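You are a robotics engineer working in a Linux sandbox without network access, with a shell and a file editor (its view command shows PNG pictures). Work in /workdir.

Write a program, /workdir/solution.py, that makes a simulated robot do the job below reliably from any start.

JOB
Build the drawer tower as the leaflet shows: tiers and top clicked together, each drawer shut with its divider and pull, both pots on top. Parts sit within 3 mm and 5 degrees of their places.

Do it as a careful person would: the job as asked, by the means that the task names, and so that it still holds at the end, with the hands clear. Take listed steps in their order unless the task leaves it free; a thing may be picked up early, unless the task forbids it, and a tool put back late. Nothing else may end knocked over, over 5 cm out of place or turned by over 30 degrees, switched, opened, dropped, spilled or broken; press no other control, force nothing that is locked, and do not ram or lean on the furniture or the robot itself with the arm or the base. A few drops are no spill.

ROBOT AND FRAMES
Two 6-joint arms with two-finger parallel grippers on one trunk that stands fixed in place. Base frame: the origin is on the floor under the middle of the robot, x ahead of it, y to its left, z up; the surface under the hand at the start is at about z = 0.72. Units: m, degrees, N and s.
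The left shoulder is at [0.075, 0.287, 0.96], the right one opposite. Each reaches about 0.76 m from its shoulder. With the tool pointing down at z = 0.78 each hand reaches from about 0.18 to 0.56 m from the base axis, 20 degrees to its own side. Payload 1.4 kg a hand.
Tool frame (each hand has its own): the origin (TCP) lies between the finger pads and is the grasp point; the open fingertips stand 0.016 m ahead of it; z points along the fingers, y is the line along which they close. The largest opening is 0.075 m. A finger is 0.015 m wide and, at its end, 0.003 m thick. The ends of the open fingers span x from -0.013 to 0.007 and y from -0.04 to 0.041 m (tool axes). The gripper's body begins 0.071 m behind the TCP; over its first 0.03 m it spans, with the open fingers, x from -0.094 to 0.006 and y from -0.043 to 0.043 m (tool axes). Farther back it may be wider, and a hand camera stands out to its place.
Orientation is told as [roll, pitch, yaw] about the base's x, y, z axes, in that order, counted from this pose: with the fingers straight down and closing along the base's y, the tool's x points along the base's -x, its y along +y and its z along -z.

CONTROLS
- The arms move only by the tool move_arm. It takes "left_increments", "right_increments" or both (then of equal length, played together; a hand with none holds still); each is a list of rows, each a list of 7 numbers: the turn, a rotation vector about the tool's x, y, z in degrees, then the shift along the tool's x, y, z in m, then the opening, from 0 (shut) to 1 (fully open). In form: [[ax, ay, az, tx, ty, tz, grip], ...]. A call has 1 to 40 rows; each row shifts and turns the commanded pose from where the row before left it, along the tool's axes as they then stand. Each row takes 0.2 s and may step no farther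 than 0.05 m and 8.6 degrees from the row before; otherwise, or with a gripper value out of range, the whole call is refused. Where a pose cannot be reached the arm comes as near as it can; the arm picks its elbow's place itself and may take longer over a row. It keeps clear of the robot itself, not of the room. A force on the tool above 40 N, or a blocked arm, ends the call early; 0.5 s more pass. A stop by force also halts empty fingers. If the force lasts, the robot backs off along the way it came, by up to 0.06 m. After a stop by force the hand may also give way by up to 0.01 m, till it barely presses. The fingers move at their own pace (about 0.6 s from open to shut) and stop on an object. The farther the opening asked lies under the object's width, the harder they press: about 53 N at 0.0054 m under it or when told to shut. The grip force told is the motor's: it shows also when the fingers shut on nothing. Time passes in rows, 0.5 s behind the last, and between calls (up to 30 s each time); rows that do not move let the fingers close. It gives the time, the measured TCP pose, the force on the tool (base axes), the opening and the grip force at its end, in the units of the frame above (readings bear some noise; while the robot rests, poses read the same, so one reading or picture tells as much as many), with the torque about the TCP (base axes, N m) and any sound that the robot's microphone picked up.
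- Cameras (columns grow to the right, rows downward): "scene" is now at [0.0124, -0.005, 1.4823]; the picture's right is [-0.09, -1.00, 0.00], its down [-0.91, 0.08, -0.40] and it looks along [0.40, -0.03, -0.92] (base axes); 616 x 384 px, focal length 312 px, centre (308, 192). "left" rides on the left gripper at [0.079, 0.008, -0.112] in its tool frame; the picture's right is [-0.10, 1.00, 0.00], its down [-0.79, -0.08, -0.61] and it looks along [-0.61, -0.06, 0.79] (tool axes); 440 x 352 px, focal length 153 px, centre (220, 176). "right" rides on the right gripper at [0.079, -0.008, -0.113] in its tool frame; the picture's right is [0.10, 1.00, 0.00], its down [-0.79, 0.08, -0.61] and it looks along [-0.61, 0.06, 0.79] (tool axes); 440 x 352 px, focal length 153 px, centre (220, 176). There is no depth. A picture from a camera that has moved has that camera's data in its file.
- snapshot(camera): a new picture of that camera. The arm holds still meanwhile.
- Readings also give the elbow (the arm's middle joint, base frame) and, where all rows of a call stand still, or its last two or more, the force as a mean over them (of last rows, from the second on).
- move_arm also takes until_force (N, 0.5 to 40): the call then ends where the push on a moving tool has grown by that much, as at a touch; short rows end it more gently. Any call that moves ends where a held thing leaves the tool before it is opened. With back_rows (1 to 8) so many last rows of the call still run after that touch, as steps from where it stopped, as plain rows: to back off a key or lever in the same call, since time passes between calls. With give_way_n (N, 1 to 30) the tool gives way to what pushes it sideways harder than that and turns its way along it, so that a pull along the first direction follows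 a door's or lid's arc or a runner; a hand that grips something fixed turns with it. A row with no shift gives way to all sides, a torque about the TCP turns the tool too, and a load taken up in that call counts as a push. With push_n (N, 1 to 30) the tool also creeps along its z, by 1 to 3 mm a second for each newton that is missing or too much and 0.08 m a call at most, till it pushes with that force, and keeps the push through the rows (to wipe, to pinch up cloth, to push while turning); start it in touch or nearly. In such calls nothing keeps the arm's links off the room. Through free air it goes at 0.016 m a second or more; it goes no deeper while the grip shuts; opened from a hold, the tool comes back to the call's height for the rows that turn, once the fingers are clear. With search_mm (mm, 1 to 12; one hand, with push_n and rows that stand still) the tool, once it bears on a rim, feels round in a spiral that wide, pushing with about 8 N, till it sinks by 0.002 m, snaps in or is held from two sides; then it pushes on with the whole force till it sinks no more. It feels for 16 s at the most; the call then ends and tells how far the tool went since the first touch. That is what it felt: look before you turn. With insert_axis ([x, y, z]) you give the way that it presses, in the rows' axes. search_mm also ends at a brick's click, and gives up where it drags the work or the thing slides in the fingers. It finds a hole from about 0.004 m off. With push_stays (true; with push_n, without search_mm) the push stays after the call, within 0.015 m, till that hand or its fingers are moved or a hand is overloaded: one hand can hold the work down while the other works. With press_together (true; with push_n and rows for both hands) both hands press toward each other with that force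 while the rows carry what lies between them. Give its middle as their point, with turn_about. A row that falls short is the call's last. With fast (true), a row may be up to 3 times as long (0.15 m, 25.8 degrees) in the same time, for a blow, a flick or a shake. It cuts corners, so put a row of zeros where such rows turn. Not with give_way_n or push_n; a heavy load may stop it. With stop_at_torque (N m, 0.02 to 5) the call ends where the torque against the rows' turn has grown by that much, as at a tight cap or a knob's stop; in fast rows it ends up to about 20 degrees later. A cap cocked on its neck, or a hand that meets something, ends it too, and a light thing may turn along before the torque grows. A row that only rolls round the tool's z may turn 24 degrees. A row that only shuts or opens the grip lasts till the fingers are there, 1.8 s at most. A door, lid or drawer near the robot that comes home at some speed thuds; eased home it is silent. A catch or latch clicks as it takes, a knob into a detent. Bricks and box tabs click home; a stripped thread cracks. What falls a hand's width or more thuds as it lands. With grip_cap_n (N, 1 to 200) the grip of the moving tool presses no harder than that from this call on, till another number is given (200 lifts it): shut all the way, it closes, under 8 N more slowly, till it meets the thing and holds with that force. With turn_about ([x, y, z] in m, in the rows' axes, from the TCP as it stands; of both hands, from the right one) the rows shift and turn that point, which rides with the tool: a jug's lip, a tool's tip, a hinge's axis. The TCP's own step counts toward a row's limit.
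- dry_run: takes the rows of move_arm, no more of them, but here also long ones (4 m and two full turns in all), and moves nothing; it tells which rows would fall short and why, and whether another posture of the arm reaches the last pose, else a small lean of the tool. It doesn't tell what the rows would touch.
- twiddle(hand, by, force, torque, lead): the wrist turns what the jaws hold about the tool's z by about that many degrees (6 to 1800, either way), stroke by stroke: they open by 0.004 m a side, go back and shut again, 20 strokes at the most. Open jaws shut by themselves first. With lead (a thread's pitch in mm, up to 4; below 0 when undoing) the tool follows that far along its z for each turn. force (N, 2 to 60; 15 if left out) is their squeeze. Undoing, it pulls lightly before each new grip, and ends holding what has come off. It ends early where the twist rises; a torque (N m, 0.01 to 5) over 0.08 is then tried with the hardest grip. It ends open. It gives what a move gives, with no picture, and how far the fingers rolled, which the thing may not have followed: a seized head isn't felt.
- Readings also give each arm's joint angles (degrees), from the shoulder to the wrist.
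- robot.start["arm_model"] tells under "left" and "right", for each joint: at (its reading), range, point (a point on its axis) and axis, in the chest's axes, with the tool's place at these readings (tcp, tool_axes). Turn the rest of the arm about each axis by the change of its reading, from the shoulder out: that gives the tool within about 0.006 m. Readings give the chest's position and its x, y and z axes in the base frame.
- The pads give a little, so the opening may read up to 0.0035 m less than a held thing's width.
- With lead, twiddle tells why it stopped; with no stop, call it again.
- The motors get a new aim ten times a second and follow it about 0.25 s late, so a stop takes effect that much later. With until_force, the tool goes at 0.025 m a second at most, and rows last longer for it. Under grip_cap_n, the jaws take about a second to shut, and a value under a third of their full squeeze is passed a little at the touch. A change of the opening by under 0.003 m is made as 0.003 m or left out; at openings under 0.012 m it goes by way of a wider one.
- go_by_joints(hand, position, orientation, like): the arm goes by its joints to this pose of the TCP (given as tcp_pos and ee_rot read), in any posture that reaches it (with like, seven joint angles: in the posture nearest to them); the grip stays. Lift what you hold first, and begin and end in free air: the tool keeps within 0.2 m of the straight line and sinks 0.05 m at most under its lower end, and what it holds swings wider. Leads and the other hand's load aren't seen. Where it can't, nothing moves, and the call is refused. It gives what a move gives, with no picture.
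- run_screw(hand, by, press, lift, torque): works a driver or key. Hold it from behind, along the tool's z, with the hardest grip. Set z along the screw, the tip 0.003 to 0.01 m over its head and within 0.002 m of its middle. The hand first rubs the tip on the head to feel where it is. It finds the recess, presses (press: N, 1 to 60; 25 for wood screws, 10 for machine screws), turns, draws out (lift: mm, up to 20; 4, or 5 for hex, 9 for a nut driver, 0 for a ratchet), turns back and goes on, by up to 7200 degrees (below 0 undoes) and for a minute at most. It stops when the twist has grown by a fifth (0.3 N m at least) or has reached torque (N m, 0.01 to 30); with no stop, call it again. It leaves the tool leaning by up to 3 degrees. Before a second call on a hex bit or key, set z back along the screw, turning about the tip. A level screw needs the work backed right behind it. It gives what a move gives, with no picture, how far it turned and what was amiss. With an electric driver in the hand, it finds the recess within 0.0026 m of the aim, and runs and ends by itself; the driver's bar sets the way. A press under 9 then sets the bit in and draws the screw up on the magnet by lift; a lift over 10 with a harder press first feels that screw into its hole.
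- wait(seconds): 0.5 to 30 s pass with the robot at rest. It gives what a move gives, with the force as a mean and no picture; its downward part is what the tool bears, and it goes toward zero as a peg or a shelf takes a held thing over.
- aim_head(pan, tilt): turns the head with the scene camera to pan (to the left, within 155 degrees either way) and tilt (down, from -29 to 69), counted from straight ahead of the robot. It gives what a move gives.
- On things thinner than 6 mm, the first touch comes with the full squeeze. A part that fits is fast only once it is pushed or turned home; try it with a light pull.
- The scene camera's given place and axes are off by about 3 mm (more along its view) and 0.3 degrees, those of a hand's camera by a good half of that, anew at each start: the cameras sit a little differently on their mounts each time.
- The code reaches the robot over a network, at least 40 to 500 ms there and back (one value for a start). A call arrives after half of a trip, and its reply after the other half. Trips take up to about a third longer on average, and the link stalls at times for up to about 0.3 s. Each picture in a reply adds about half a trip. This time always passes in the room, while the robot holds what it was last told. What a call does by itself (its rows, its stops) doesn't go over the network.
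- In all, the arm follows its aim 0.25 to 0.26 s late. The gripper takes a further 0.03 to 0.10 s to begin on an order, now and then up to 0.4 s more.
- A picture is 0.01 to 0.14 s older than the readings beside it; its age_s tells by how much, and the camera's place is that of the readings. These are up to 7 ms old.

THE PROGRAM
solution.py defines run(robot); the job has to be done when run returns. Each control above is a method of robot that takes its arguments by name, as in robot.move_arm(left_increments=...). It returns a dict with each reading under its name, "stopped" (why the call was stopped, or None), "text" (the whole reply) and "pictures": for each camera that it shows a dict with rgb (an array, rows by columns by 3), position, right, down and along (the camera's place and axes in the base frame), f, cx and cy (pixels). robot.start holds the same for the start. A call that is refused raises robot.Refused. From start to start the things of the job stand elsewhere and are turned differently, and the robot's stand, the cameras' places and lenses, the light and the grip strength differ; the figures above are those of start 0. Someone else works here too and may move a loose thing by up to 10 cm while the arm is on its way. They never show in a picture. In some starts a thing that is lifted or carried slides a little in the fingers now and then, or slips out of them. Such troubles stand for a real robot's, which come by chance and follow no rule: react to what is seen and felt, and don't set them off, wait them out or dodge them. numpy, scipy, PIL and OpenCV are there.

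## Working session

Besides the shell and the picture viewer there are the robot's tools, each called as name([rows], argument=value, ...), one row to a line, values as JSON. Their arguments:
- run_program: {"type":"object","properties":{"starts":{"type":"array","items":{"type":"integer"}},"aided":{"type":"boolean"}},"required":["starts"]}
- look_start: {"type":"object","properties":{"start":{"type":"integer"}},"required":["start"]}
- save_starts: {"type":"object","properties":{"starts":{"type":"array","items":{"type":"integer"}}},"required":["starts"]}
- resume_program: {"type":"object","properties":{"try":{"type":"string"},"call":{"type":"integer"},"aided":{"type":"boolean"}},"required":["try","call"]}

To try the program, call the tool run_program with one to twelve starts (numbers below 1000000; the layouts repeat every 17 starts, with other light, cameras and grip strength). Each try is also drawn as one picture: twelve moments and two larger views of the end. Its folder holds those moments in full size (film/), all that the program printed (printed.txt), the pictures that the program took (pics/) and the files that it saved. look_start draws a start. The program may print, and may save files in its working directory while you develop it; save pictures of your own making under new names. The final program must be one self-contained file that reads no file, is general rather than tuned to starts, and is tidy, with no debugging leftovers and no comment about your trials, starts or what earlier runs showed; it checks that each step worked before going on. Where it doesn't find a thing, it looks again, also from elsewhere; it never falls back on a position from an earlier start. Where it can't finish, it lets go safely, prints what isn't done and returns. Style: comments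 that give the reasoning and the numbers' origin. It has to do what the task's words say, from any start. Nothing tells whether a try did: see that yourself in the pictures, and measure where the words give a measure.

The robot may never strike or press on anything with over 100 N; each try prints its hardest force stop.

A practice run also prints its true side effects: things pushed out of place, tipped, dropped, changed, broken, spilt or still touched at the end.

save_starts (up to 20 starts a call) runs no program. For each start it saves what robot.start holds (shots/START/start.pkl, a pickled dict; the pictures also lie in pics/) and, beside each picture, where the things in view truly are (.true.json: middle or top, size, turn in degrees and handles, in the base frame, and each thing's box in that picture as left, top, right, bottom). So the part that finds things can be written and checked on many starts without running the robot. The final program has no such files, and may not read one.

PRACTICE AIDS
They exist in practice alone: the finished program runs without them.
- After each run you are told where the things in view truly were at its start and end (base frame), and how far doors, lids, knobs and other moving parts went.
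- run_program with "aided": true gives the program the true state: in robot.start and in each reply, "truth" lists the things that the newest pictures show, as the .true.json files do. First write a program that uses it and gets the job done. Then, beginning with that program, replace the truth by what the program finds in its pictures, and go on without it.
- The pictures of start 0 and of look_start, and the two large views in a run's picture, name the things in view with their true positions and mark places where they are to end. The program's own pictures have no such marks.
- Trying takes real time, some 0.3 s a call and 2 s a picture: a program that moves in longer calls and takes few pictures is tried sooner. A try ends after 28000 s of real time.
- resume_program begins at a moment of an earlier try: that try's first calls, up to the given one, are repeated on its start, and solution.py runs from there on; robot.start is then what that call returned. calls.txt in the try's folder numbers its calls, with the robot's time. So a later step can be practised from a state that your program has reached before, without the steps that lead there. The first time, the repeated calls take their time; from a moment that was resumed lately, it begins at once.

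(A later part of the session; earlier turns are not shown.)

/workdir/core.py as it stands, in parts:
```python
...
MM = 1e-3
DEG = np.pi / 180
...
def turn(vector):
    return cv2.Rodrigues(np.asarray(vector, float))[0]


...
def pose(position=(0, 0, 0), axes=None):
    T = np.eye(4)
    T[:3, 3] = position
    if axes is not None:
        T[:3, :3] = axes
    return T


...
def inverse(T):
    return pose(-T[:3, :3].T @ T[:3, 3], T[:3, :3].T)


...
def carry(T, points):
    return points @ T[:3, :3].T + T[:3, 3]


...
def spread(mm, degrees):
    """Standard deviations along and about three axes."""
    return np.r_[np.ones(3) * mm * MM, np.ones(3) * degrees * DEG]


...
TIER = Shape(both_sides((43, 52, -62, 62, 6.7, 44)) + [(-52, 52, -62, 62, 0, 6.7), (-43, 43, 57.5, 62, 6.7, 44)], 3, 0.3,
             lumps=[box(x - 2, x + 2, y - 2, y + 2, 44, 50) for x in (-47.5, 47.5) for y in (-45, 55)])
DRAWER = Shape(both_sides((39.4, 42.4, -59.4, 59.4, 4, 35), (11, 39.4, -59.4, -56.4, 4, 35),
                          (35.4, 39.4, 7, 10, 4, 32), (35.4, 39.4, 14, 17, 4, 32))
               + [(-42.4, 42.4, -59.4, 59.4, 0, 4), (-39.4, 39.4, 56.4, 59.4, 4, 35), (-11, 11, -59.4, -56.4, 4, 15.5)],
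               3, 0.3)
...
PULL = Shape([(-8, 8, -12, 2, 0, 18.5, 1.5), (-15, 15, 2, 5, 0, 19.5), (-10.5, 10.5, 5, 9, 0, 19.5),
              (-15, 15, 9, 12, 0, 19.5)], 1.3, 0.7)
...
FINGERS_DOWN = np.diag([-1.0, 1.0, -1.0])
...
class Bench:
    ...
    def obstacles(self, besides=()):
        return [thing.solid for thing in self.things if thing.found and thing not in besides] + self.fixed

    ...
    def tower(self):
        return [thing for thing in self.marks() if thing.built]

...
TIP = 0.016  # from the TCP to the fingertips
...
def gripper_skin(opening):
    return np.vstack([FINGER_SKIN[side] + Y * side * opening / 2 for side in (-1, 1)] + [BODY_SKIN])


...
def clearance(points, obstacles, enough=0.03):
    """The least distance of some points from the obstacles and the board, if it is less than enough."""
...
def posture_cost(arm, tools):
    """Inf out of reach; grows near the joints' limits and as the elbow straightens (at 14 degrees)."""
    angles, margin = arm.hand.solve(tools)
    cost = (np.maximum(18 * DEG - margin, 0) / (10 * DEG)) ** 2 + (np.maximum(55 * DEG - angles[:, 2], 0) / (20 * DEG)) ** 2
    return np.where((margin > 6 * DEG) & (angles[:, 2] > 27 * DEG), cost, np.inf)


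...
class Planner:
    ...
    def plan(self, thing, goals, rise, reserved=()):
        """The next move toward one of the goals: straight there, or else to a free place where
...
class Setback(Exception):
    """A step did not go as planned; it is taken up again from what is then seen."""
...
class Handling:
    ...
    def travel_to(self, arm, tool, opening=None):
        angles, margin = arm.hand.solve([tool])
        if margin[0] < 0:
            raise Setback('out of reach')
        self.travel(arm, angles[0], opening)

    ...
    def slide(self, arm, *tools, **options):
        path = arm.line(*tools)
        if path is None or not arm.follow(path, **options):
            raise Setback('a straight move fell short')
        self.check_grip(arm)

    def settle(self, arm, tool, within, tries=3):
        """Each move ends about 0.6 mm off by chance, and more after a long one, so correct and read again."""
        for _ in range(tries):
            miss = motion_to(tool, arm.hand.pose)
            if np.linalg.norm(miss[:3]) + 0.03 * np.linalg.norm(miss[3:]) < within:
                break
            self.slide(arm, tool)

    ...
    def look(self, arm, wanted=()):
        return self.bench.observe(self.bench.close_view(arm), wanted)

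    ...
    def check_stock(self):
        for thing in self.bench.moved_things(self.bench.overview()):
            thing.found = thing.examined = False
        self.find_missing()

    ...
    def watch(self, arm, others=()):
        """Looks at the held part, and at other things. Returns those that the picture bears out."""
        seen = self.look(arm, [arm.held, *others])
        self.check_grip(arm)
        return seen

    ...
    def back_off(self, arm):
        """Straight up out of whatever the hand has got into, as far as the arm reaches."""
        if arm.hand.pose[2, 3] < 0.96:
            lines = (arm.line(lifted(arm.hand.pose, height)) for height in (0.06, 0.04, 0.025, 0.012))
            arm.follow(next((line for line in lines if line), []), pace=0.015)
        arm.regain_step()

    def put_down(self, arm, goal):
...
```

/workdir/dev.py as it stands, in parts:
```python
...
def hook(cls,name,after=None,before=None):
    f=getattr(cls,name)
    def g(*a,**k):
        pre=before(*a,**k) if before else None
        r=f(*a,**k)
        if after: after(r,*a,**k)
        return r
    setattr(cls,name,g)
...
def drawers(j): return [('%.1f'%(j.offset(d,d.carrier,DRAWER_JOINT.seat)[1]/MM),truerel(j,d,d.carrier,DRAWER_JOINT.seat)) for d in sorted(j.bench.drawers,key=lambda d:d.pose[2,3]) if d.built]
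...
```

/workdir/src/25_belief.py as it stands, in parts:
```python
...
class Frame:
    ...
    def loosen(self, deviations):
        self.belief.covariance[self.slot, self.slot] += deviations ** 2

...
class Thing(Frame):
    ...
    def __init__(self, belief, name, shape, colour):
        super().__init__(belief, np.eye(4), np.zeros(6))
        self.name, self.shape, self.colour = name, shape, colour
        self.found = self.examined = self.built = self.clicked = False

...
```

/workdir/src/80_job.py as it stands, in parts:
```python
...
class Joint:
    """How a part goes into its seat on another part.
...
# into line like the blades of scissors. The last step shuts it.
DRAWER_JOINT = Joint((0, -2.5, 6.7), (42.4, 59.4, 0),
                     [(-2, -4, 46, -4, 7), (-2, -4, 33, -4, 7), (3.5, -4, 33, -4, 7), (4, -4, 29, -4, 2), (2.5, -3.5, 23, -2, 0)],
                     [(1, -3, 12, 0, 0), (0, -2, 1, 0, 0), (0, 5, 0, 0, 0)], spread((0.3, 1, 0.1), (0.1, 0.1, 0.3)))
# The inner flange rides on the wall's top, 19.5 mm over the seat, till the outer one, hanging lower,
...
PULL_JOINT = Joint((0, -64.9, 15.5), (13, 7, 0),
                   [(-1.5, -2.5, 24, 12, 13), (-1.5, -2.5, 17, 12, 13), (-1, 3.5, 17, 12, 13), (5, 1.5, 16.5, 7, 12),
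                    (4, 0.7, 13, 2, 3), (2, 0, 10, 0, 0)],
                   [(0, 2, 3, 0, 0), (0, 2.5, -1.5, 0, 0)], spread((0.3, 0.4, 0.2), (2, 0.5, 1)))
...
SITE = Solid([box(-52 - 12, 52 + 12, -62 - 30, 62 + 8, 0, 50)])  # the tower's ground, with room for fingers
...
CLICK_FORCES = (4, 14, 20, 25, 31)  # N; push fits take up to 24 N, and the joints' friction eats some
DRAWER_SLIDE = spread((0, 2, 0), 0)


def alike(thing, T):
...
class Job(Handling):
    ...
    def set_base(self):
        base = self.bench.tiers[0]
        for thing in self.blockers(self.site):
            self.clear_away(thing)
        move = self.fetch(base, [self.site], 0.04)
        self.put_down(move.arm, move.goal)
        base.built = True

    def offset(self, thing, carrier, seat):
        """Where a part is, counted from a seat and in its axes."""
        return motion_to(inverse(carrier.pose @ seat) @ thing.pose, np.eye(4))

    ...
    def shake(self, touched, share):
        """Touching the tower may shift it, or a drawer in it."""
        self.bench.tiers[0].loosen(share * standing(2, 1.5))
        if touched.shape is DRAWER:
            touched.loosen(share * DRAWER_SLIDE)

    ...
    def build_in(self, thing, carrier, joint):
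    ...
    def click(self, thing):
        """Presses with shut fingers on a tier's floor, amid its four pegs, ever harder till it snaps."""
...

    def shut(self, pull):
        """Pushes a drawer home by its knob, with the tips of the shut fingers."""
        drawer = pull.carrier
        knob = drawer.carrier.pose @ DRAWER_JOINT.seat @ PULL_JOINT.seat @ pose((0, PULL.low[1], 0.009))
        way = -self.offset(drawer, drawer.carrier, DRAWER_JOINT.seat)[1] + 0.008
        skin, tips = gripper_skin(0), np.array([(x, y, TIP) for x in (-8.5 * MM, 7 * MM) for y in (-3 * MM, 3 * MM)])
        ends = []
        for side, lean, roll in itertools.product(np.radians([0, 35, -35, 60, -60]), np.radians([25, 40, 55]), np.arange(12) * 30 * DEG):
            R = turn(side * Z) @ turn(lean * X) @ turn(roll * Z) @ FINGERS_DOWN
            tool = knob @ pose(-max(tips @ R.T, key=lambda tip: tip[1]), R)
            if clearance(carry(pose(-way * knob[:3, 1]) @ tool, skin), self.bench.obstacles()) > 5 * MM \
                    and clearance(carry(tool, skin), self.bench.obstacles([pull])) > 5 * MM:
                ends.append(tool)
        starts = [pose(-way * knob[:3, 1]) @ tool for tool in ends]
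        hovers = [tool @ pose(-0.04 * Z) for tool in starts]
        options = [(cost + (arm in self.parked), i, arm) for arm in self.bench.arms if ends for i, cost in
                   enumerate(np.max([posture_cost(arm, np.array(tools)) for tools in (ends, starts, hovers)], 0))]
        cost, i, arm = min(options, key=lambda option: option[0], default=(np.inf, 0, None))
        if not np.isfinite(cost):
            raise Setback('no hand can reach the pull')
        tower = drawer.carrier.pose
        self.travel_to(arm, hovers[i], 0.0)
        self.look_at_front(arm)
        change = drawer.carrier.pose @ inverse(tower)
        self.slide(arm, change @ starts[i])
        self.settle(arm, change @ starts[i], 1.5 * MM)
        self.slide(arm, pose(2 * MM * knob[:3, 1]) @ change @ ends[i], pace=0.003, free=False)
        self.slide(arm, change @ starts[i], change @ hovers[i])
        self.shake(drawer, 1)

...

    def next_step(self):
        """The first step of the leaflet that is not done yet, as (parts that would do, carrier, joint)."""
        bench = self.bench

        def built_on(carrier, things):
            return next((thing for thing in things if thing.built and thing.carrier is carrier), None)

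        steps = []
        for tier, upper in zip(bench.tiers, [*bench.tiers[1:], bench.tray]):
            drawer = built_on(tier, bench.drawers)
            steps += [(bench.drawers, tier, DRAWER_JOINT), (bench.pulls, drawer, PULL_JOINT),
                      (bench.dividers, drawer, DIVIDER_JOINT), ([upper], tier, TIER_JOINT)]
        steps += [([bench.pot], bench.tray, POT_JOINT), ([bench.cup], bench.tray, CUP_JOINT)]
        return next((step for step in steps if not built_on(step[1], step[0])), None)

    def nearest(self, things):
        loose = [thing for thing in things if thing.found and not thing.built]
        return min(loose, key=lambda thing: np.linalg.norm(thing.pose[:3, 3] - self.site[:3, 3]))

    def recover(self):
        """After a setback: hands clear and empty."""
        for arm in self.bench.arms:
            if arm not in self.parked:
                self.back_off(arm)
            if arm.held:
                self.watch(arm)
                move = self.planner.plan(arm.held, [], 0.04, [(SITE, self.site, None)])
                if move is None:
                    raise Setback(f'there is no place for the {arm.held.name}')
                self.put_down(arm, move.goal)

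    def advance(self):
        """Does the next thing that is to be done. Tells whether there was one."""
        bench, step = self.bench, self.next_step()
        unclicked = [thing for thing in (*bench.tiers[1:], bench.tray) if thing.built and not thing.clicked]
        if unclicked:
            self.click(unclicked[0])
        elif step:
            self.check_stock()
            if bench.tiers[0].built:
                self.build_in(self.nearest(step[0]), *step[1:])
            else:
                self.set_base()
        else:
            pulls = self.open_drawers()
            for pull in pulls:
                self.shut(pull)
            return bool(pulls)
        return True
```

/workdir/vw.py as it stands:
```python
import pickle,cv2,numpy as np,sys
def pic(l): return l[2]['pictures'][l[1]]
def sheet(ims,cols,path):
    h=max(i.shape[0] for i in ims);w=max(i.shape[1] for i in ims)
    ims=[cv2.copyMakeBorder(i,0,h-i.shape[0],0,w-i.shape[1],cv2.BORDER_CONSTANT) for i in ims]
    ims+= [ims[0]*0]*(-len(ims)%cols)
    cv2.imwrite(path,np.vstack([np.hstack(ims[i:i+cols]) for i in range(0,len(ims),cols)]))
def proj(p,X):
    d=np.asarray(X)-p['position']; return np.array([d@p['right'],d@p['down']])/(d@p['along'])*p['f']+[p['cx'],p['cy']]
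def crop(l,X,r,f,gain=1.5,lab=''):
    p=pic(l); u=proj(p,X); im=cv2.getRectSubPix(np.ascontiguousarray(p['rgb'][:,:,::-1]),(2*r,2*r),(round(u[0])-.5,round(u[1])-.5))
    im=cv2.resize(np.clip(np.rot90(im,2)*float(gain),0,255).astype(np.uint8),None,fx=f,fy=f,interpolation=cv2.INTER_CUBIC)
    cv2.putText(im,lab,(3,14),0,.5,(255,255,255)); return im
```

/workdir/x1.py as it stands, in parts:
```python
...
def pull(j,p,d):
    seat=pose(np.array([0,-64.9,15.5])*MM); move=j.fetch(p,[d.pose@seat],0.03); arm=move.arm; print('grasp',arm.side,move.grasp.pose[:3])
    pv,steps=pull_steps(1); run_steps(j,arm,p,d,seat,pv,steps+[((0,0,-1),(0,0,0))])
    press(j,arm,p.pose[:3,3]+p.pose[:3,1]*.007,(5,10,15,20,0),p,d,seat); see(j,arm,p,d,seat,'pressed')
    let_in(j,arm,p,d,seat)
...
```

```bash
cd /workdir && cat src/70_handling.py; cat dev.py mk.sh build.py ls.sh lg.sh
```

```text
# ---------------------------------------------------------------------------------------------
# Handling: looking, taking and putting down.
# ---------------------------------------------------------------------------------------------

class Setback(Exception):
    """A step did not go as planned; it is taken up again from what is then seen."""


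def above(thing, tool, gap):
    """The tool's pose, lifted until the fingertips are that far above the part."""
    top = carry(thing.pose, thing.shape.outline)[:, 2].max()
    return lifted(tool, top + gap - carry(tool, TIP * Z)[2])


class Handling:
    def __init__(self, robot):
        self.bench = Bench(robot)
        self.planner = Planner(self.bench)
        self.parked = set()

    def travel(self, arm, angles, opening=None):
        """Only one arm is over the board at a time."""
        for other in self.bench.arms:
            if other is not arm:
                self.park(other)
        self.parked.discard(arm)
        self.go(arm, angles, opening)

    def go(self, arm, angles, opening=None):
        arm.regain_step()
        path = self.planner.route(arm, angles)
        if path is None:
            raise Setback('there is no free way')
        arm.opening = arm.opening if opening is None else opening
        if not arm.follow(path):
            raise Setback('the arm was stopped on its way')
        self.check_grip(arm)

    def travel_to(self, arm, tool, opening=None):
        angles, margin = arm.hand.solve([tool])
        if margin[0] < 0:
            raise Setback('out of reach')
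        self.travel(arm, angles[0], opening)

    def park(self, arm):
        """Beside the board and high up, where the arm hides nothing from the head's camera."""
        if arm not in self.parked:
            place = pose((0.25, np.copysign(0.42, arm.chain.points[0, 1]), 1.0), FINGERS_DOWN)
            self.go(arm, arm.hand.solve([place])[0][0])
            self.parked.add(arm)

    def slide(self, arm, *tools, **options):
        path = arm.line(*tools)
        if path is None or not arm.follow(path, **options):
            raise Setback('a straight move fell short')
        self.check_grip(arm)

    def settle(self, arm, tool, within, tries=3):
        """Each move ends about 0.6 mm off by chance, and more after a long one, so correct and read again."""
        for _ in range(tries):
            miss = motion_to(tool, arm.hand.pose)
            if np.linalg.norm(miss[:3]) + 0.03 * np.linalg.norm(miss[3:]) < within:
                break
            self.slide(arm, tool)

    def press(self, arm, angles, force):
        """Presses straight down at the fingertips, which touch at these angles."""
        tip = carry(arm.hand.poses(angles), TIP * Z)
        if not arm.follow([angles], pace=0.008, free=False, extra=[arm.give(angles, force, tip)]):
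            raise Setback('the press was stopped')
        arm.in_step &= force < 24  # from about 28 N on, the robot shifts its commanded pose without a word

    def look(self, arm, wanted=()):
        return self.bench.observe(self.bench.close_view(arm), wanted)

    def views_of(self, target, count, distance=0.2):
        """Takes a hand's camera to unlike places from which it sees a point; yields the arm each time."""
        options = [(cost, arm, angles) for arm in self.bench.arms if not arm.held
                   for cost, angles in self.planner.viewpoints(arm, target, distance)]
        return self.visit(options, count)

    def visit(self, options, count):
        visited = []
        while options and len(visited) < count:
            costs = [cost + 0.5 * (arm in self.parked) - 1.5 * min((np.linalg.norm(angles - other) for other in visited), default=0)
                     for cost, arm, angles in options]
            _, arm, angles = options.pop(int(np.argmin(costs)))
            visited.append(angles)
            self.travel(arm, angles)
            yield arm

    def take_stock(self):
        bench = self.bench
        for arm in bench.arms:
            self.park(arm)
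        view = bench.overview()
        bench.find_board(view)
        bench.survey(view, bench.things)
        for arm in bench.arms:
            self.calibrate(arm)
        self.find_missing()
        bench.fixed += [(HOLDER, divider.pose, 'wood') for divider in bench.dividers if divider.found]

    def calibrate(self, arm):
        """Pictures of the big parts from unlike postures tell how the arm's readings are off."""
        marks = self.bench.marks()
        marks.sort(key=lambda thing: np.linalg.norm(thing.pose[:2, 3] - (0.4, arm.chain.points[0, 1] / 2)))
        options = [(cost, arm, angles) for mark in marks[:4]
                   for cost, angles in self.planner.viewpoints(arm, mark.pose[:3, 3], 0.26)]
        good = 0
        for _ in self.visit(options, 6):
            good += bool(self.look(arm))
            if good == 3:
                break

    def find_missing(self):
        """Looks for the parts whose place is not known: with the head's camera, then with the hands'."""
        bench = self.bench

        def missing():
            return [thing for thing in bench.things if not thing.found]

        if missing():
            for arm in bench.arms:
                self.park(arm)
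            bench.survey(bench.overview(), missing(), 0.12)
        for x, y in itertools.product((-0.11, 0.09), (-0.3, -0.1, 0.1, 0.3)):
            for arm in self.views_of(carry(bench.board, np.array([x, y, 0])), 1, 0.28) if missing() else ():
                view = bench.close_view(arm)
                bench.observe(view)
                bench.survey(view, missing(), 0.12)

    def check_stock(self):
        for thing in self.bench.moved_things(self.bench.overview()):
            thing.found = thing.examined = False
        self.find_missing()

    def examine(self, arm, thing):
        """Finds a standing part anew in a picture from close by."""
        bench = self.bench
        view = bench.close_view(arm)
        if thing.examined and thing in bench.observe(view, [thing]):
            return True
        if not thing.examined:
            bench.observe(view, besides=[thing])
        score, T = bench.match(view, thing, thing.pose[:3, 3], 0.012)
        thing.examined = (score > FAIR_SCORE and bench.adopt(view, thing, T, 0.3)) or bool(bench.survey(view, [thing], 0.12))
        return thing.examined

    def inspect(self, thing):
        if not any(self.examine(arm, thing) for arm in self.views_of(carry(thing.pose, thing.shape.middle), 2)):
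            thing.found = False
            raise Setback(f'the {thing.name} is not in its place')

    def take(self, thing, choose):
        """Picks a standing part up, by the move that choose() gives (if any) once the part has been seen closely."""
        if thing.shape is PULL and not thing.examined:  # too small for the head's camera to tell its turn
            self.inspect(thing)
        for _ in range(4):
            move = choose()
            if move is None:
                return None
            arm, approach, believed = move.arm, skewed(move.grasp, move.skew), thing.pose
            self.travel_to(arm, above(thing, thing.pose @ approach.pose, 0.02), approach.opening)
            if not self.examine(arm, thing):
                self.inspect(thing)
                continue
            thing.turn_nearest_to(believed)
            if np.abs(motion_to(thing.pose, believed) / spread(8, 8)).max() < 1:
                self.grasp(arm, thing, move.grasp, move.skew)
                return move
        raise Setback(f'the {thing.name} was elsewhere each time')

    def grasp(self, arm, thing, grasp, skew):
        """Takes the part and lifts it a little."""
        approach = skewed(grasp, skew)
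        tool = thing.pose @ approach.pose
        self.slide(arm, above(thing, tool, 0.005), tool)
        self.settle(arm, tool, 1.5 * MM)
        error = motion_to(inverse(arm.hand.pose) @ thing.pose @ approach.pose, np.eye(4))
        if skew:  # a hard grip would jam the part against the board or in its holder
            arm.grip(0.0, grip_cap_n=6)
            self.slide(arm, lifted(tool, 0.015), pace=0.005, free=False)
        if not -4.5 * MM < arm.grip(0.0, grip_cap_n=200) - grasp.width < 2 * MM or arm.reading('gripper_width') < 1 * MM:
            arm.grip(approach.opening)
            raise Setback(f'the fingers missed the {thing.name}')
        # The pads square the part up and centre it; within their plane it stays as it stood.
        across = np.abs(grasp.pose[:3, 1])
        thing.put(arm.hand.pose @ moved(np.eye(4), error * (1, 0, 1, 0, 1, 0)) @ inverse(grasp.pose),
                  spread(0.6, 0.6) + spread(4, 4) * np.r_[1 - across, across] * abs(skew), arm.hand,
                  remembered=np.r_[1 - across, across])
        arm.held, arm.grasp = thing, grasp
        self.slide(arm, lifted(tool, 0.03))

    def release(self, arm):
        arm.grip(arm.grasp.opening)
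        arm.held = None

    def watch(self, arm, others=()):
        """Looks at the held part, and at other things. Returns those that the picture bears out."""
        seen = self.look(arm, [arm.held, *others])
        self.check_grip(arm)
        return seen

    def check_grip(self, arm):
        thing = arm.held
        if thing and arm.reading('gripper_width') < arm.grasp.width / 3:
            arm.held, thing.found, thing.examined = None, False, False
            thing.put(thing.pose, np.zeros(6))
            raise Setback(f'the {thing.name} has slipped out')

    def back_off(self, arm):
        """Straight up out of whatever the hand has got into, as far as the arm reaches."""
        if arm.hand.pose[2, 3] < 0.96:
            lines = (arm.line(lifted(arm.hand.pose, height)) for height in (0.06, 0.04, 0.025, 0.012))
            arm.follow(next((line for line in lines if line), []), pace=0.015)
        arm.regain_step()

    def put_down(self, arm, goal):
        thing = arm.held
        self.travel_to(arm, lifted(goal, 0.025) @ inverse(thing.local))
        self.watch(arm)
        tool = goal @ inverse(thing.local)
        self.slide(arm, lifted(tool, 0.006))
        self.slide(arm, lifted(tool, -0.002), free=False)
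        T = thing.pose
        self.release(arm)
        thing.put(upright(*T[:2, 3], BOARD_TOP, yaw_of(T)), standing(1.5, 1.5), remembered=(1, 1, 0, 0, 0, 1))
        self.slide(arm, above(thing, arm.hand.pose, 0.02))
        if not self.examine(arm, thing):
            self.inspect(thing)
"""dev harness: logging robot, checkpoints, overlays"""
import os,sys,glob,traceback
from dv import *
import core
class Log:
    def __init__(s,robot,n=0): s.r=robot; s.n=n; s.start=robot.start; s.Refused=robot.Refused; s.truth=robot.start.get('truth'); s.calls=[]; s.clock=0; s.loud=False; s.npic=0; s.meta=[]
    def __getattr__(s,name):
        def call(**kw):
            r=getattr(s.r,name)(**kw); s.n+=1
            if name=='snapshot': s.truth=r.get('truth'); s.npic+=1
            if 'clock' in r: s.clock=r['clock']
            s.last=r; s.calls.append((s.n,name,kw,{k:v for k,v in r.items() if k!='pictures'}))
            extra=[l for l in r.get('text','').split('\n') if l and not l.startswith(('left_','right_','clock','chest','head','left joints','right joints'))] if name not in('snapshot','dry_run') else []
            if extra or r.get('stopped'): print('!! [%d t=%.0f %s]'%(s.n,s.clock,name),r.get('stopped'),'|'.join(extra)[:400])
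            return r
        return call
NAMES={id(v):k for k,v in vars(core).items() if isinstance(v,(Solid,Joint))}
def save(job,name):
    class P(pickle.Pickler):
        def persistent_id(s,o): return 'robot' if isinstance(o,Log) else NAMES.get(id(o))
    n=job.bench.robot.n; P(open('ck_%s.pkl'%name,'wb')).dump((n,job)); print('== checkpoint',name,'call',n,'t=%.0f'%job.bench.robot.clock,'real %.0f'%(time.time()-T0))
def load(path,robot=None):
    log=Log(robot) if robot else None
    class U(pickle.Unpickler):
        def persistent_load(s,k): return log if k=='robot' else getattr(core,k)
    n,job=U(open(path,'rb')).load()
    if log: log.n=n
    job.planner=Planner(job.bench); job.bench.fixed=[(PLATE,np.eye(4),None)]+job.bench.fixed[1:]
    for a in job.bench.arms: a.hand.__dict__.setdefault('caution',.003); a.__dict__.setdefault('snaps',0)
    for t in job.bench.things: t.__dict__.setdefault('clicked',t.built and t.shape is TIER)
    return job
VERB=[True]; T0=time.time()
def nm(x): return x.name.replace(' ','_')
_observe=Bench.observe
def observe(s,view,wanted=(),besides=()):
    t=time.time(); loc={w:w.local for w in wanted}; sets=_observe(s,view,wanted,besides); r=s.robot
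    jump=[(nm(w),(motion_to(w.local,loc[w])/SC).round(1)) for w in wanted if np.abs(motion_to(w.local,loc[w])/SC).max()>2.5]
    if VERB[0]:
        print('  look %d %.1fs'%(r.n,time.time()-t),' '.join('%s:%d/%.2f/%.2f'%(nm(x),e.border.sum(),e.support(),e.hits().mean()) for x,e in sets.items()),*['LOST:'+nm(w) for w in wanted if w not in sets],*['JUMP %s %s'%j for j in jump])
    os.makedirs('ov',exist_ok=True); cv2.imwrite('ov/%04d.jpg'%r.n,overlay(view,list(sets.values())+edges_of(s,view,[w for w in wanted if w not in sets]),2,crop=False,flip=view.frame is not s.head),[1,90])
    os.makedirs('raw',exist_ok=True); cv2.imwrite('raw/%04d.png'%r.n,view.rgb[:,:,::-1].astype(np.uint8))
    r.meta.append(dict(n=r.n,f=view.f,centre=view.centre,cam=view.frame.pose,light=s.light[view.frame],truth=r.truth,seen=[s.things.index(t) for t in sets],
        things=[(t.pose,t.found,isinstance(t.carrier,Hand)) for t in s.things],hands=[(a.hand.pose,a.reading('gripper_width')) for a in s.arms]))
    return sets
Bench.observe=observe
def rep(arm,tool,tag=''):
    print('  ',tag,'n=%d'%arm.robot.n,'off',(motion_to(arm.hand.pose,tool)/SC).round(1),'F',arm.reading('wrist_force'),'w',arm.reading('gripper_width'))
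def truerel(j,thing,carrier,seat):
    tr=j.bench.robot.truth
    if not tr: return ''
    def T(th):
        m=carry(th.pose,th.shape.middle); c=[t for t in tr if KIND.get(t['name']) is th.shape and np.linalg.norm(m-t['centre'])<.025]
        if not c: return None,0
        t=min(c,key=lambda t:np.linalg.norm(m-t['centre'])); return upright(*(np.array(t['centre'])-Z*th.shape.middle[2]),t['yaw']*DEG),t['tilt']
    (A,ta),(B,tb)=T(carrier),T(thing)
    if A is None or B is None: return 'true ?'
    m=motion_to(inverse(A@seat)@B,np.eye(4))/SC; p=thing.shape.period/DEG
    return 'true %s tilt %d'%(np.r_[m[:3],(m[5]+p/2)%p-p/2].round(1),tb)
def hook(cls,name,after=None,before=None):
    f=getattr(cls,name)
    def g(*a,**k):
        pre=before(*a,**k) if before else None
        r=f(*a,**k)
        if after: after(r,*a,**k)
        return r
    setattr(cls,name,g)
hook(Job,'insert',lambda r,j,arm,c,joint,side:print(' insert',nm(arm.held),side,'OK' if r else 'FAILED',(j.offset(arm.held,c,joint.seat)/SC).round(1),truerel(j,arm.held,c,joint.seat)))
hook(Job,'build_in',lambda r,j,t,c,joint:print(' built',nm(t),(j.offset(t,c,joint.seat)/SC).round(1),truerel(j,t,c,joint.seat)),lambda j,t,c,joint:print('STEP',nm(t),t.pose[:2,3],'n=%d'%j.bench.robot.n))
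hook(Job,'grasp',lambda r,j,arm,t,g,skew:print(' grasp',nm(t),arm.side,'skew %.0f'%(skew/DEG)*bool(skew),(g.pose[:3,3]/MM).round(),'x',g.pose[:3,0].round(1),'w %.1f'%(arm.reading('gripper_width')/MM),'n=%d'%j.bench.robot.n))
hook(Job,'put_down',None,lambda j,arm,goal:print(' put_down',nm(arm.held),goal[:2,3]))
hook(Bench,'survey',lambda r,b,v,things,*a:print(' survey n=%d'%b.robot.n,len(things),'wanted; not met:',[nm(t) for t in things if t not in r]))
hook(Bench,'moved_things',lambda r,b,v:r and print(' MOVED',[nm(t) for t in r]))
def main(robot,f,ck=None):
    job=load(ck,robot) if ck else None
    log=job.bench.robot if ck else Log(robot)
    out=sys.stdout; sys.stdout=open('log.txt','w',buffering=1)
    try: f(job or Job(log))
    except Exception: traceback.print_exc(file=sys.stdout); traceback.print_exc(file=out,limit=-1)
    sys.stdout=out
    pickle.dump(log.calls,open('calls.pkl','wb')); pickle.dump(log.meta,open('meta.pkl','wb'))
hook(Job,'shut',None,lambda j,p:print(' shut',p.pose[2,3].round(3)))
hook(Job,'click',lambda r,j,t:print(' clicked',nm(t)))
def drawers(j): return [('%.1f'%(j.offset(d,d.carrier,DRAWER_JOINT.seat)[1]/MM),truerel(j,d,d.carrier,DRAWER_JOINT.seat)) for d in sorted(j.bench.drawers,key=lambda d:d.pose[2,3]) if d.built]
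hook(Job,'open_drawers',lambda r,j:print(' open_drawers',len(r),drawers(j)))
def whole(j):
    if j.bench.board is None: j.take_stock(); j.choose_site(); save(j,'stock')
    fails=0; bad=False; rounds=0
    while fails<4 and rounds<4:
        try:
            if bad: j.recover(); bad=False
            n=sum(t.built for t in j.bench.things); rounds+=n==15
            if not j.advance(): print('DONE'); break
            if sum(t.built for t in j.bench.things)>n: save(j,'s%d'%n); fails=0
        except Setback as e:
            print('SETBACK n=%d'%j.bench.robot.n,e,[f.name for f in traceback.extract_tb(e.__traceback__) if f.name!='g'][2:]); fails+=1; bad=True
    for a in j.bench.arms: j.park(a)
#!/bin/bash
# mk.sh [RUN:start ck] : dev solution.py, from the start or from a checkpoint (prints try and call)
cd /workdir; python3 build.py
if [ -n "$1" ]; then r=${1%%:*}; s=${1#*:}; d=runs/$(printf %03d $r)_start$s; ck="'/workdir/$d/ck_$2.pkl'"; grep "checkpoint $2 " $d/log.txt; else ck=None; fi
cat > solution.py <<F
import sys; sys.path.insert(0,'/workdir')
from dev import *
def run(robot): main(robot,whole,$ck)
F
import glob,sys
src=''.join(open(f).read() for f in sorted(glob.glob('/workdir/src/*.py'))).rstrip()+'\n'
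open('/workdir/core.py','w').write(src)
if 'final' in sys.argv: open('/workdir/solution.py','w').write(src)
#!/bin/bash
# short log
/workdir/lg.sh $1 ${2:-2000} ${3:-150} | grep -v '^ look [0-9]* [0-9.]*s [^JL]*$' | sed -E 's/^( look [0-9]+) [^JL]*/\1 /; s/== checkpoint/==/'
#!/bin/bash
# lg.sh RUN[:start] [tail n] : log of a run
r=${1%%:*}; s=${1#*:}; [ "$s" = "$1" ] && s='*'
for d in runs/$(printf %03d $r)_start$s; do echo "## $d"; grep -v '^    ' $d/log.txt | tail -n ${2:-300} | sed -e 's/_tier//g; s/  */ /g' | cut -c1-${3:-170}; done
```

```bash
cd /workdir && ./lg.sh 32 120 220; cat so.py bel.py dv.py | head -120
```

```text
## runs/032_start1
 look 371 0.1s top_tray:144/0.99/0.97 teal:63/1.00/1.00 pink:49/0.94/0.94 purple:47/1.00/1.00
!! [378 t=660 move_arm] None heard: snap
 clicked top_tray
STEP clip_pot [0.251 0.071] n=381
 look 383 0.1s pink:51/0.88/0.87 purple:59/0.86/0.85 clip_pot:110/0.96/0.98
 grasp clip_pot right [ 0. 0. 32.] x [-1. 0. 0.] w 39.0 n=388
 look 390 0.1s clip_pot:84/0.95/0.93 top_tray:126/0.90/0.93 LOST:teal LOST:pink LOST:purple
 look 393 0.1s clip_pot:84/0.98/0.93 top_tray:112/1.00/0.90 LOST:teal LOST:pink LOST:purple
 look 395 0.1s clip_pot:60/0.93/0.92 top_tray:132/0.92/0.93 LOST:teal LOST:pink LOST:purple
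 insert clip_pot 1 OK [ 0.5 0.1 -1.1 0.3 0.1 0. ] true [-0.2 -0.3 0.5 -1. ] tilt 1
 look 398 0.1s top_tray:109/0.96/0.97 clip_pot:88/0.92/0.91 LOST:teal LOST:pink LOST:purple
 built clip_pot [-0.1 -0.2 -0. 0. 0. -0. ] true [-0.2 -0.3 0.5 -1. ] tilt 0
== checkpoint s13 call 398 t=691 real 35
STEP pen_cup [ 0.382 -0.227] n=399
 look 401 0.1s pink:85/0.99/0.90 purple:90/0.97/0.94 pen_cup:70/1.00/0.97
 grasp pen_cup right [ 0. 0. 52.] x [-1. 0. 0.] w 42.3 n=404
 look 406 0.1s pen_cup:54/1.00/0.99 top_tray:109/0.94/0.94 teal:59/1.00/1.00 pink:51/1.00/1.00 purple:50/1.00/1.00
 look 409 0.1s pen_cup:54/0.93/0.94 top_tray:108/0.97/0.96 teal:48/0.98/0.98 pink:46/0.87/0.87 LOST:purple
 look 411 0.1s pen_cup:53/0.83/0.90 top_tray:127/0.97/0.96 teal:65/0.98/0.98 pink:55/0.93/0.93 purple:51/1.00/1.00
 insert pen_cup 1 OK [-0.1 -0.5 -0.4 0. 0.1 0. ] true [-0.5 -0.4 0.5 0. ] tilt 0
 look 414 0.1s top_tray:147/0.93/0.94 teal:54/1.00/1.00 pink:51/0.96/0.96 purple:49/1.00/1.00 pen_cup:69/1.00/0.97
 built pen_cup [ 0.1 -0.2 0. 0. -0. 0. ] true [0.2 0.3 0.5 0. ] tilt 0
== checkpoint s14 call 414 t=721 real 66
 open_drawers 3 [('0.5', 'true [ 0. -3.2 -0.2 0. ] tilt 0'), ('0.2', 'true [ 0. -1.7 0.8 0. ] tilt 0'), ('-0.1', 'true [-0.7 -1. 0.8 0. ] tilt 0')]
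 shut 0.837
 look 416 0.1s top_tray:131/0.91/0.89 teal:81/1.00/0.98 pink:70/0.99/0.99 purple:57/0.91/0.92 drawer:17/1.00/0.94 drawer:12/1.00/0.83 drawer:31/0.97/0.89 pull:63/0.98/0.90 pull:71/0.93/0.89 pull:70/0.94/0.90 JUMP drawer 
 shut 0.793
 look 424 0.8s top_tray:146/0.88/0.90 teal:90/0.94/0.92 pink:68/0.97/0.98 purple:55/0.98/0.97 drawer:30/1.00/1.00 drawer:26/1.00/0.88 pull:69/0.96/0.89 pull:78/0.95/0.78 pull:72/0.94/0.90 LOST:drawer
 shut 0.748
 look 430 0.5s top_tray:51/0.88/0.89 teal:47/0.96/0.96 pink:52/1.00/0.99 purple:31/0.84/0.85 drawer:35/1.00/1.00 drawer:42/1.00/1.00 drawer:45/1.00/0.97 pull:65/0.80/0.84 pull:79/0.90/0.79 pull:49/0.88/0.74
 open_drawers 3 [('-3.3', 'true [ 0. -3.2 -0.2 0. ] tilt 0'), ('0.0', 'true [ 0. -0.3 0.8 -1. ] tilt 0'), ('1.4', 'true [-0.7 1.8 0.8 0. ] tilt 0')]
 shut 0.837
 look 435 0.2s top_tray:133/0.93/0.89 teal:79/1.00/0.97 pink:91/0.96/0.96 purple:77/0.88/0.89 drawer:13/1.00/1.00 drawer:23/1.00/1.00 drawer:31/0.90/0.88 pull:60/1.00/0.94 pull:74/0.88/0.82 pull:65/1.00/0.95
 shut 0.792
 look 443 0.2s top_tray:145/0.89/0.90 teal:89/0.93/0.94 pink:81/0.98/0.95 purple:70/0.87/0.81 drawer:30/1.00/1.00 drawer:20/1.00/1.00 drawer:25/1.00/0.96 pull:72/0.96/0.89 pull:80/0.93/0.86 pull:75/0.97/0.96
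 shut 0.748
 look 450 0.4s top_tray:54/0.98/0.86 teal:47/0.85/0.84 pink:52/0.92/0.93 purple:31/0.87/0.88 drawer:32/1.00/0.97 drawer:30/0.97/0.97 drawer:43/1.00/0.98 pull:62/0.92/0.92 LOST:pull LOST:pull
 open_drawers 3 [('-1.6', 'true [ 0. -1.7 -0.2 -1. ] tilt 0'), ('1.5', 'true [ 0. 1.1 0.8 -1. ] tilt 0'), ('1.5', 'true [-0.7 1.8 0.8 0. ] tilt 0')]
 shut 0.836
 look 456 0.2s top_tray:139/0.89/0.89 teal:84/1.00/0.98 pink:85/0.95/0.93 purple:76/0.92/0.90 drawer:28/1.00/1.00 drawer:18/1.00/1.00 drawer:29/0.97/0.94 pull:61/0.92/0.89 pull:75/0.92/0.81 pull:66/0.98/0.90
 shut 0.792
 look 463 0.2s top_tray:142/0.87/0.90 teal:88/0.94/0.90 pink:81/0.96/0.95 purple:72/0.92/0.86 drawer:29/1.00/1.00 drawer:15/1.00/1.00 drawer:26/0.92/0.89 pull:66/0.95/0.91 pull:79/0.92/0.84 pull:72/0.97/0.93
 shut 0.748
 look 470 0.5s top_tray:75/0.88/0.79 teal:54/0.81/0.85 pink:53/0.92/0.93 purple:32/0.88/0.89 drawer:37/1.00/0.97 drawer:39/1.00/1.00 drawer:43/0.95/0.95 pull:63/0.98/0.96 pull:67/0.91/0.90 pull:53/0.94/0.92
 open_drawers 3 [('-0.6', 'true [ 0. -0.3 -0.2 -1. ] tilt 0'), ('1.6', 'true [ 0. 1.1 0.8 -1. ] tilt 0'), ('1.8', 'true [-0.7 1.8 0.8 0. ] tilt 0')]
 shut 0.836
 look 477 0.2s top_tray:136/0.92/0.90 teal:79/1.00/0.96 pink:88/0.99/0.97 purple:79/0.82/0.83 drawer:21/1.00/1.00 drawer:21/1.00/1.00 drawer:26/1.00/1.00 pull:62/0.98/0.94 pull:68/0.94/0.84 pull:66/0.95/0.90
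 shut 0.792
 look 483 0.2s top_tray:142/0.89/0.92 teal:89/0.92/0.91 pink:81/0.99/0.97 purple:91/0.91/0.88 drawer:30/1.00/1.00 drawer:18/0.94/0.94 drawer:23/1.00/1.00 pull:67/0.99/0.93 pull:74/0.89/0.81 pull:75/0.99/0.90
 shut 0.747
 look 491 0.2s top_tray:75/0.87/0.81 teal:54/0.98/0.94 pink:53/0.98/0.99 purple:54/0.96/0.96 drawer:37/1.00/1.00 drawer:34/1.00/1.00 drawer:38/1.00/1.00 pull:64/0.98/0.95 pull:59/0.93/0.93 pull:56/0.96/0.92
import cv2,glob,sys
from vw import sheet
# so.py run n1,n2.. [cols] [scale] [x0 y0 x1 y1]
run=glob.glob('/workdir/runs/%03d_*'%int(sys.argv[1]))
run=[r for r in run if '_start' in r]; a=sys.argv
if ':' in a[2]: st,a[2]=a[2].split(':'); run=[r for r in run if r.endswith('start'+st)]
ns=[int(n) for n in a[2].split(',')]; cols=int(a[3]) if len(a)>3 else 2; sc=float(a[4]) if len(a)>4 else .8
ims=[]
for n in ns:
    im=cv2.imread(run[0]+'/ov/%04d.jpg'%n)
    if len(a)>5: x0,y0,x1,y1=map(int,a[5:9]); im=im[y0:y1,x0:x1]
    im=cv2.resize(im,None,fx=sc,fy=sc,interpolation=cv2.INTER_AREA if sc<1 else cv2.INTER_CUBIC); cv2.putText(im,str(n),(3,14),0,.5,(0,255,255)); ims.append(im)
sheet(ims,cols,'/workdir/v/a.png')
# bel.py RUN ck : belief vs truth at a checkpoint
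from dev import *
run=[r for r in glob.glob('runs/%03d_*'%int(sys.argv[1].split(':')[0])) if ':' not in sys.argv[1] or r.endswith('start'+sys.argv[1].split(':')[1])][0]
j=load(run+'/ck_%s.pkl'%sys.argv[2])
for t in j.bench.things: print('%-12s'%t.name,int(t.found),int(t.examined),int(t.built),t.pose[:3,3].round(3),'%.0f'%(yaw_of(t.pose)/DEG),(t.doubt(None)/SC).round(1))
print(j.bench.board[:2,3],yaw_of(j.bench.board)/DEG,j.site[:2,3])
"""dev helpers on top of core"""
from core import *
import pickle,time,json
from vw import sheet,pic
np.set_printoptions(precision=3,suppress=True,linewidth=170)
SC=spread(1,1)
KIND={'small drawer':DRAWER,'top tray':TRAY,'drawer pull':PULL,'drawer divider':DIVIDER,'pen cup':CUP,'clip pot':POT,'drawer tier':TIER}
def err(thing,truth):
    """(dx,dy,dz mm, dyaw deg) against the nearest true thing of that kind"""
    m=carry(thing.pose,thing.shape.middle)
    c=[t for t in truth if KIND.get(t['name']) is thing.shape]
    if not c: return np.full(4,np.nan)
    t=min(c,key=lambda t:np.linalg.norm(m-t['centre'])); p=thing.shape.period
    return np.r_[(m-t['centre'])/MM,((yaw_of(thing.pose)-t['yaw']*DEG+p/2)%p-p/2)/DEG]
def overlay(view,sets,f=3,gain=1.4,crop=True,flip=True):
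    im=cv2.resize(np.clip(view.rgb[:,:,::-1]*gain,0,255).astype(np.uint8),None,fx=f,fy=f,interpolation=cv2.INTER_CUBIC); U=[]
    for e in sets:
        u=e.drawn(e.thing.pose)[0]; U.append(u)
        for (x,y),b,h in zip(((u+.5)*f-.5).round().astype(int),e.border,e.hits()):
            if x>=0 and y>=0: im[y:y+1+(f>2)*b,x:x+1+(f>2)*b]=(0,0,255) if not h else (0,255,0) if b else (255,255,0)
    if crop and U:
        U=np.vstack(U); lo=np.maximum((U.min(0)-8)*f,0).astype(int); hi=((U.max(0)+8)*f).astype(int); im=im[lo[1]:hi[1],lo[0]:hi[0]]
    return np.ascontiguousarray(np.rot90(im,2)) if flip else im
def edges_of(b,view,things):
    out=[]
    for t in things:
        e=Edges(view,t,t.pose,b.solids_besides([t]))
        if len(e): e.measure(1); out.append(e)
    return out
class Fake:
    def __init__(s,start): s.start=start
```

```bash
cd /workdir && python3 - <<'E'
import re
p='src/80_job.py'; s=open(p).read()
s=s.replace('''DRAWER_JOINT = Joint((0, -2.5, 6.7), (42.4, 59.4, 0),
                     [(-2, -4, 46, -4, 7), (-2, -4, 33, -4, 7), (3.5, -4, 33, -4, 7), (4, -4, 29, -4, 2), (2.5, -3.5, 23, -2, 0)],
                     [(1, -3, 12, 0, 0), (0, -2, 1, 0, 0), (0, 5, 0, 0, 0)], spread((0.3, 1, 0.1), (0.1, 0.1, 0.3)))''',
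'''DRAWER_JOINT = Joint((0, -1.5, 6.7), (42.4, 59.4, 0),
                     [(-2, -5, 46, -4, 7), (-2, -5, 33, -4, 7), (3.5, -5, 33, -4, 7), (4, -5, 29, -4, 2), (2.5, -4.5, 23, -2, 0)],
                     [(1, -4, 12, 0, 0), (0, -3, 1, 0, 0), (0, 4, 0, 0, 0)], spread((0.3, 1.5, 0.1), (0.1, 0.1, 0.3)))''')
a=s.index('    def shut(self, pull):'); b=s.index('    def next_step(self):')
s=s[:a]+'''    def stands_out(self, drawer):
        return -self.offset(drawer, drawer.carrier, DRAWER_JOINT.seat)[1]

    def pushes(self, pull, way):
        """The cheapest arm and tool pose, told in the tier's frame, with the shut fingertips on the
        knob of a shut drawer, that is also free so far before it."""
        tier = pull.carrier.carrier.pose
        knob = tier @ DRAWER_JOINT.seat @ PULL_JOINT.seat @ pose((0, PULL.low[1], 0.009))
        skin, tips = gripper_skin(0), np.array([(x, y, TIP) for x in (-8.5 * MM, 7 * MM) for y in (-3 * MM, 3 * MM)])
        before, ends = pose(-way * knob[:3, 1]), []
        for side, lean, roll in itertools.product(np.radians([0, 35, -35, 60, -60]), np.radians([25, 40, 55]), np.arange(12) * 30 * DEG):
            R = turn(side * Z) @ turn(lean * X) @ turn(roll * Z) @ FINGERS_DOWN
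            tool = knob @ pose(-max(tips @ R.T, key=lambda tip: tip[1]), R)
            if clearance(carry(before @ tool, skin), self.bench.obstacles()) > 5 * MM \\
                    and clearance(carry(tool, skin), self.bench.obstacles([pull, pull.carrier])) > 5 * MM:
                ends.append(tool)
        stages = np.array(ends), before @ ends, before @ ends @ pose(-0.04 * Z)
        options = [(cost + (arm in self.parked), i, arm) for arm in self.bench.arms if ends
                   for i, cost in enumerate(np.max([posture_cost(arm, tools) for tools in stages], 0))]
        cost, i, arm = min(options, key=lambda option: option[0], default=(np.inf, 0, None))
        if not np.isfinite(cost):
            raise Setback('no hand can reach a pull')
        return arm, inverse(tier) @ ends[i]

    def shut(self, pull):
        """Looks at a drawer from in front, and pushes it home by its knob till it is seen to be shut."""
        bench, drawer = self.bench, pull.carrier
        way = max(self.stands_out(drawer), 0) + 0.012
        arm, touch = self.pushes(pull, way)

        def tool(beyond):
            return drawer.carrier.pose @ pose(beyond * Y) @ touch

        self.travel_to(arm, tool(-way) @ pose(-0.04 * Z), 0.0)
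        for beyond in (*SHUTTING_OVERSHOOTS, None):
            drawer.loosen(DRAWER_SLIDE)
            seen = self.look(arm, [thing for thing in (*bench.tower(), *bench.drawers, *bench.pulls) if thing.built])
            if not any(thing in seen for thing in bench.tower()):
                raise Setback('the tower is not in its place')
            drawer.home = pull in seen and self.stands_out(drawer) < 0.8 * MM
            if drawer.home:
                return
            if beyond is None:
                raise Setback('a drawer would not shut')
            self.slide(arm, tool(-way))
            self.settle(arm, tool(-way), 1.5 * MM)
            self.slide(arm, tool(beyond), pace=0.003, free=False)
            self.slide(arm, tool(-way), tool(-way) @ pose(-0.04 * Z))
            self.shake(drawer, 1)

'''+s[b:]
s=s.replace('''DRAWER_SLIDE = spread((0, 2, 0), 0)
''','''DRAWER_SLIDE = spread((0, 2, 0), 0)
SHUTTING_OVERSHOOTS = (4 * MM, 6 * MM, 9 * MM)  # the arm gives that much under 1 to 2 N, too little to shift the tower
''')
s=s.replace('.clicked','.home')
a=s.index('    def nearest(self, things):')
s=s[:a]+'''    def nearest(self, things):
        loose = [thing for thing in things if thing.found and not thing.built]
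        if not loose:
            raise Setback(f'no {things[0].name} is to be found')
        return min(loose, key=lambda thing: np.linalg.norm(thing.pose[:3, 3] - self.site[:3, 3]))

    def recover(self):
        """After a setback: hands clear and empty."""
        for arm in self.bench.arms:
            if arm not in self.parked:
                self.back_off(arm)
            if arm.held:
                self.watch(arm)
                move = self.planner.plan(arm.held, [], 0.04, [(SITE, self.site, None)])
                if move is None:
                    raise Setback(f'there is no place for the {arm.held.name}')
                self.put_down(arm, move.goal)

    def advance(self):
        """Does the next thing that is to be done. Tells whether there was one."""
        bench, step = self.bench, self.next_step()
        unclicked = [thing for thing in (*bench.tiers[1:], bench.tray) if thing.built and not thing.home]
        if unclicked:
            self.click(unclicked[0])
        elif step:
            self.check_stock()
            if bench.tiers[0].built:
                self.build_in(self.nearest(step[0]), *step[1:])
            else:
                self.set_base()
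        else:
            unshut = [pull for pull in bench.pulls if not pull.carrier.home]
            if not unshut:
                return False
            self.shut(max(unshut, key=lambda pull: pull.pose[2, 3]))
        return True
'''
s=s.replace('thing.built, thing.home = True, sum(arm.snaps for arm in self.bench.arms) > snaps','thing.built, thing.home = True, sum(arm.snaps for arm in self.bench.arms) > snaps and thing.shape is not DRAWER')
open(p,'w').write(s)
p='src/25_belief.py'; s=open(p).read()
s=s.replace('self.built = self.clicked = False','self.built = self.home = False'); open(p,'w').write(s)
p='dev.py'; s=open(p).read()
s=s.replace("t.__dict__.setdefault('clicked',t.built and t.shape is TIER)","t.__dict__.setdefault('home',t.__dict__.get('clicked',False))")
s=s.replace("hook(Job,'shut',None,lambda j,p:print(' shut',p.pose[2,3].round(3)))","hook(Job,'shut',lambda r,j,p:print(' shut ok',drawers(j)),lambda j,p:print(' shut',p.pose[2,3].round(3)))")
s=s.replace("hook(Job,'open_drawers',lambda r,j:print(' open_drawers',len(r),drawers(j)))\n","")
s=s.replace("while fails<4 and rounds<4:","while fails<4:").replace("; rounds+=n==15","")
open(p,'w').write(s)
E
./mk.sh 32:1 s14
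```

```text
== checkpoint s14 call 414 t=721 real 66
```

resume_program(try="032_start1", call=414, aided=true)

```text
start 1: the program ran to its end; ended at 750 s after 16 calls; force stops 0; side effects: none; picture: runs/033_start1/film.png
truly, at the start (base frame, m): drawer tier middle [0.428, -0.024, 0.751], turned -89.0 degrees; drawer pull middle [0.296, -0.273, 0.736], turned 97.0 degrees; small drawer middle [0.311, 0.165, 0.743], turned 35.0 degrees; drawer divider middle [0.491, -0.323, 0.741], turned -89.0 degrees; drawer pull middle [0.199, -0.228, 0.736], turned -104.0 degrees; small drawer middle [0.255, -0.084, 0.743], turned -85.0 degrees; drawer divider middle [0.439, -0.324, 0.741], turned -89.0 degrees; drawer divider middle [0.387, -0.325, 0.741], turned -89.0 degrees; drawer pull middle [0.308, -0.373, 0.736], turned 168.0 degrees; small drawer middle [0.226, 0.316, 0.743], turned 169.0 degrees; pen cup middle [0.286, -0.184, 0.756], turned -69.0 degrees; clip pot middle [0.31, 0.048, 0.743], turned 12.0 degrees; drawer tier middle [0.466, 0.338, 0.751], turned 29.0 degrees; drawer tier middle [0.492, 0.112, 0.751], turned 84.0 degrees; top tray middle [0.486, -0.184, 0.736], turned 37.0 degrees; work board middle [0.358, -0.026, 0.727], turned -89.0 degrees
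truly, at the end (base frame, m): drawer tier middle [0.343, -0.024, 0.751], turned -45.0 degrees; drawer pull middle [0.293, -0.073, 0.802], turned -45.0 degrees; small drawer middle [0.339, -0.028, 0.75], turned -45.0 degrees; drawer pull middle [0.292, -0.074, 0.757], turned -45.0 degrees; small drawer middle [0.34, -0.026, 0.839], turned -45.0 degrees; drawer pull middle [0.293, -0.071, 0.846], turned -45.0 degrees; small drawer middle [0.34, -0.027, 0.795], turned -45.0 degrees; pen cup middle [0.349, 0.01, 0.898], turned -116.0 degrees; clip pot middle [0.337, -0.058, 0.885], turned -45.0 degrees; drawer tier middle [0.343, -0.024, 0.795], turned -45.0 degrees; drawer tier middle [0.343, -0.024, 0.839], turned -45.0 degrees; top tray middle [0.343, -0.024, 0.869], turned -45.0 degrees
```

```bash
cd /workdir && ./lg.sh 33 120 220
```

```text
## runs/033_start1
 shut 0.837
 look 416 0.8s top_tray:134/0.81/0.78 teal:82/0.90/0.88 pink:78/0.88/0.88 purple:77/0.79/0.79 drawer:26/1.00/1.00 drawer:18/1.00/1.00 drawer:26/1.00/1.00 pull:65/0.86/0.78 pull:68/0.91/0.87 pull:65/0.98/0.91 JUMP purple 
 shut ok [('-0.6', 'true [ 0. -4.2 -0.2 0. ] tilt 0'), ('-0.8', 'true [ 0. -2.7 0.8 0. ] tilt 0'), ('1.2', 'true [-0.7 -2. 0.8 0. ] tilt 0')]
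 shut 0.793
 look 418 1.0s top_tray:147/0.78/0.76 pink:83/0.72/0.75 drawer:30/1.00/1.00 drawer:21/0.95/0.95 pull:69/1.00/0.93 pull:79/0.92/0.79 pull:72/0.96/0.89 LOST:teal LOST:purple LOST:drawer
 shut ok [('-0.6', 'true [ 0. -4.2 -0.2 0. ] tilt 0'), ('0.2', 'true [ 0. -2.7 0.8 0. ] tilt 0'), ('1.4', 'true [-0.7 -2. 0.8 0. ] tilt 0')]
 shut 0.748
 look 420 1.5s drawer:31/1.00/1.00 drawer:40/0.97/0.97 pull:68/0.85/0.89 pull:75/0.88/0.84 pull:53/0.74/0.77 LOST:top_tray LOST:teal LOST:pink LOST:purple LOST:drawer
SETBACK n=420 the tower is not in its place ['shut']
 shut 0.748
 look 423 0.7s drawer:31/0.94/0.88 drawer:42/0.98/0.98 drawer:39/1.00/1.00 pull:62/0.94/0.90 LOST:top_tray LOST:teal LOST:pink LOST:purple LOST:pull LOST:pull
SETBACK n=423 the tower is not in its place ['shut']
 shut 0.748
 look 426 0.5s drawer:31/1.00/1.00 drawer:43/1.00/1.00 drawer:40/0.97/0.97 pull:68/0.91/0.89 pull:65/0.86/0.83 pull:55/0.84/0.80 LOST:top_tray LOST:teal LOST:pink LOST:purple
SETBACK n=426 the tower is not in its place ['shut']
 shut 0.748
 look 429 0.6s drawer:31/0.84/0.85 drawer:42/0.98/0.98 drawer:39/1.00/1.00 pull:66/0.79/0.83 pull:64/0.91/0.85 LOST:top_tray LOST:teal LOST:pink LOST:purple LOST:pull
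SETBACK n=429 the tower is not in its place ['shut']
```

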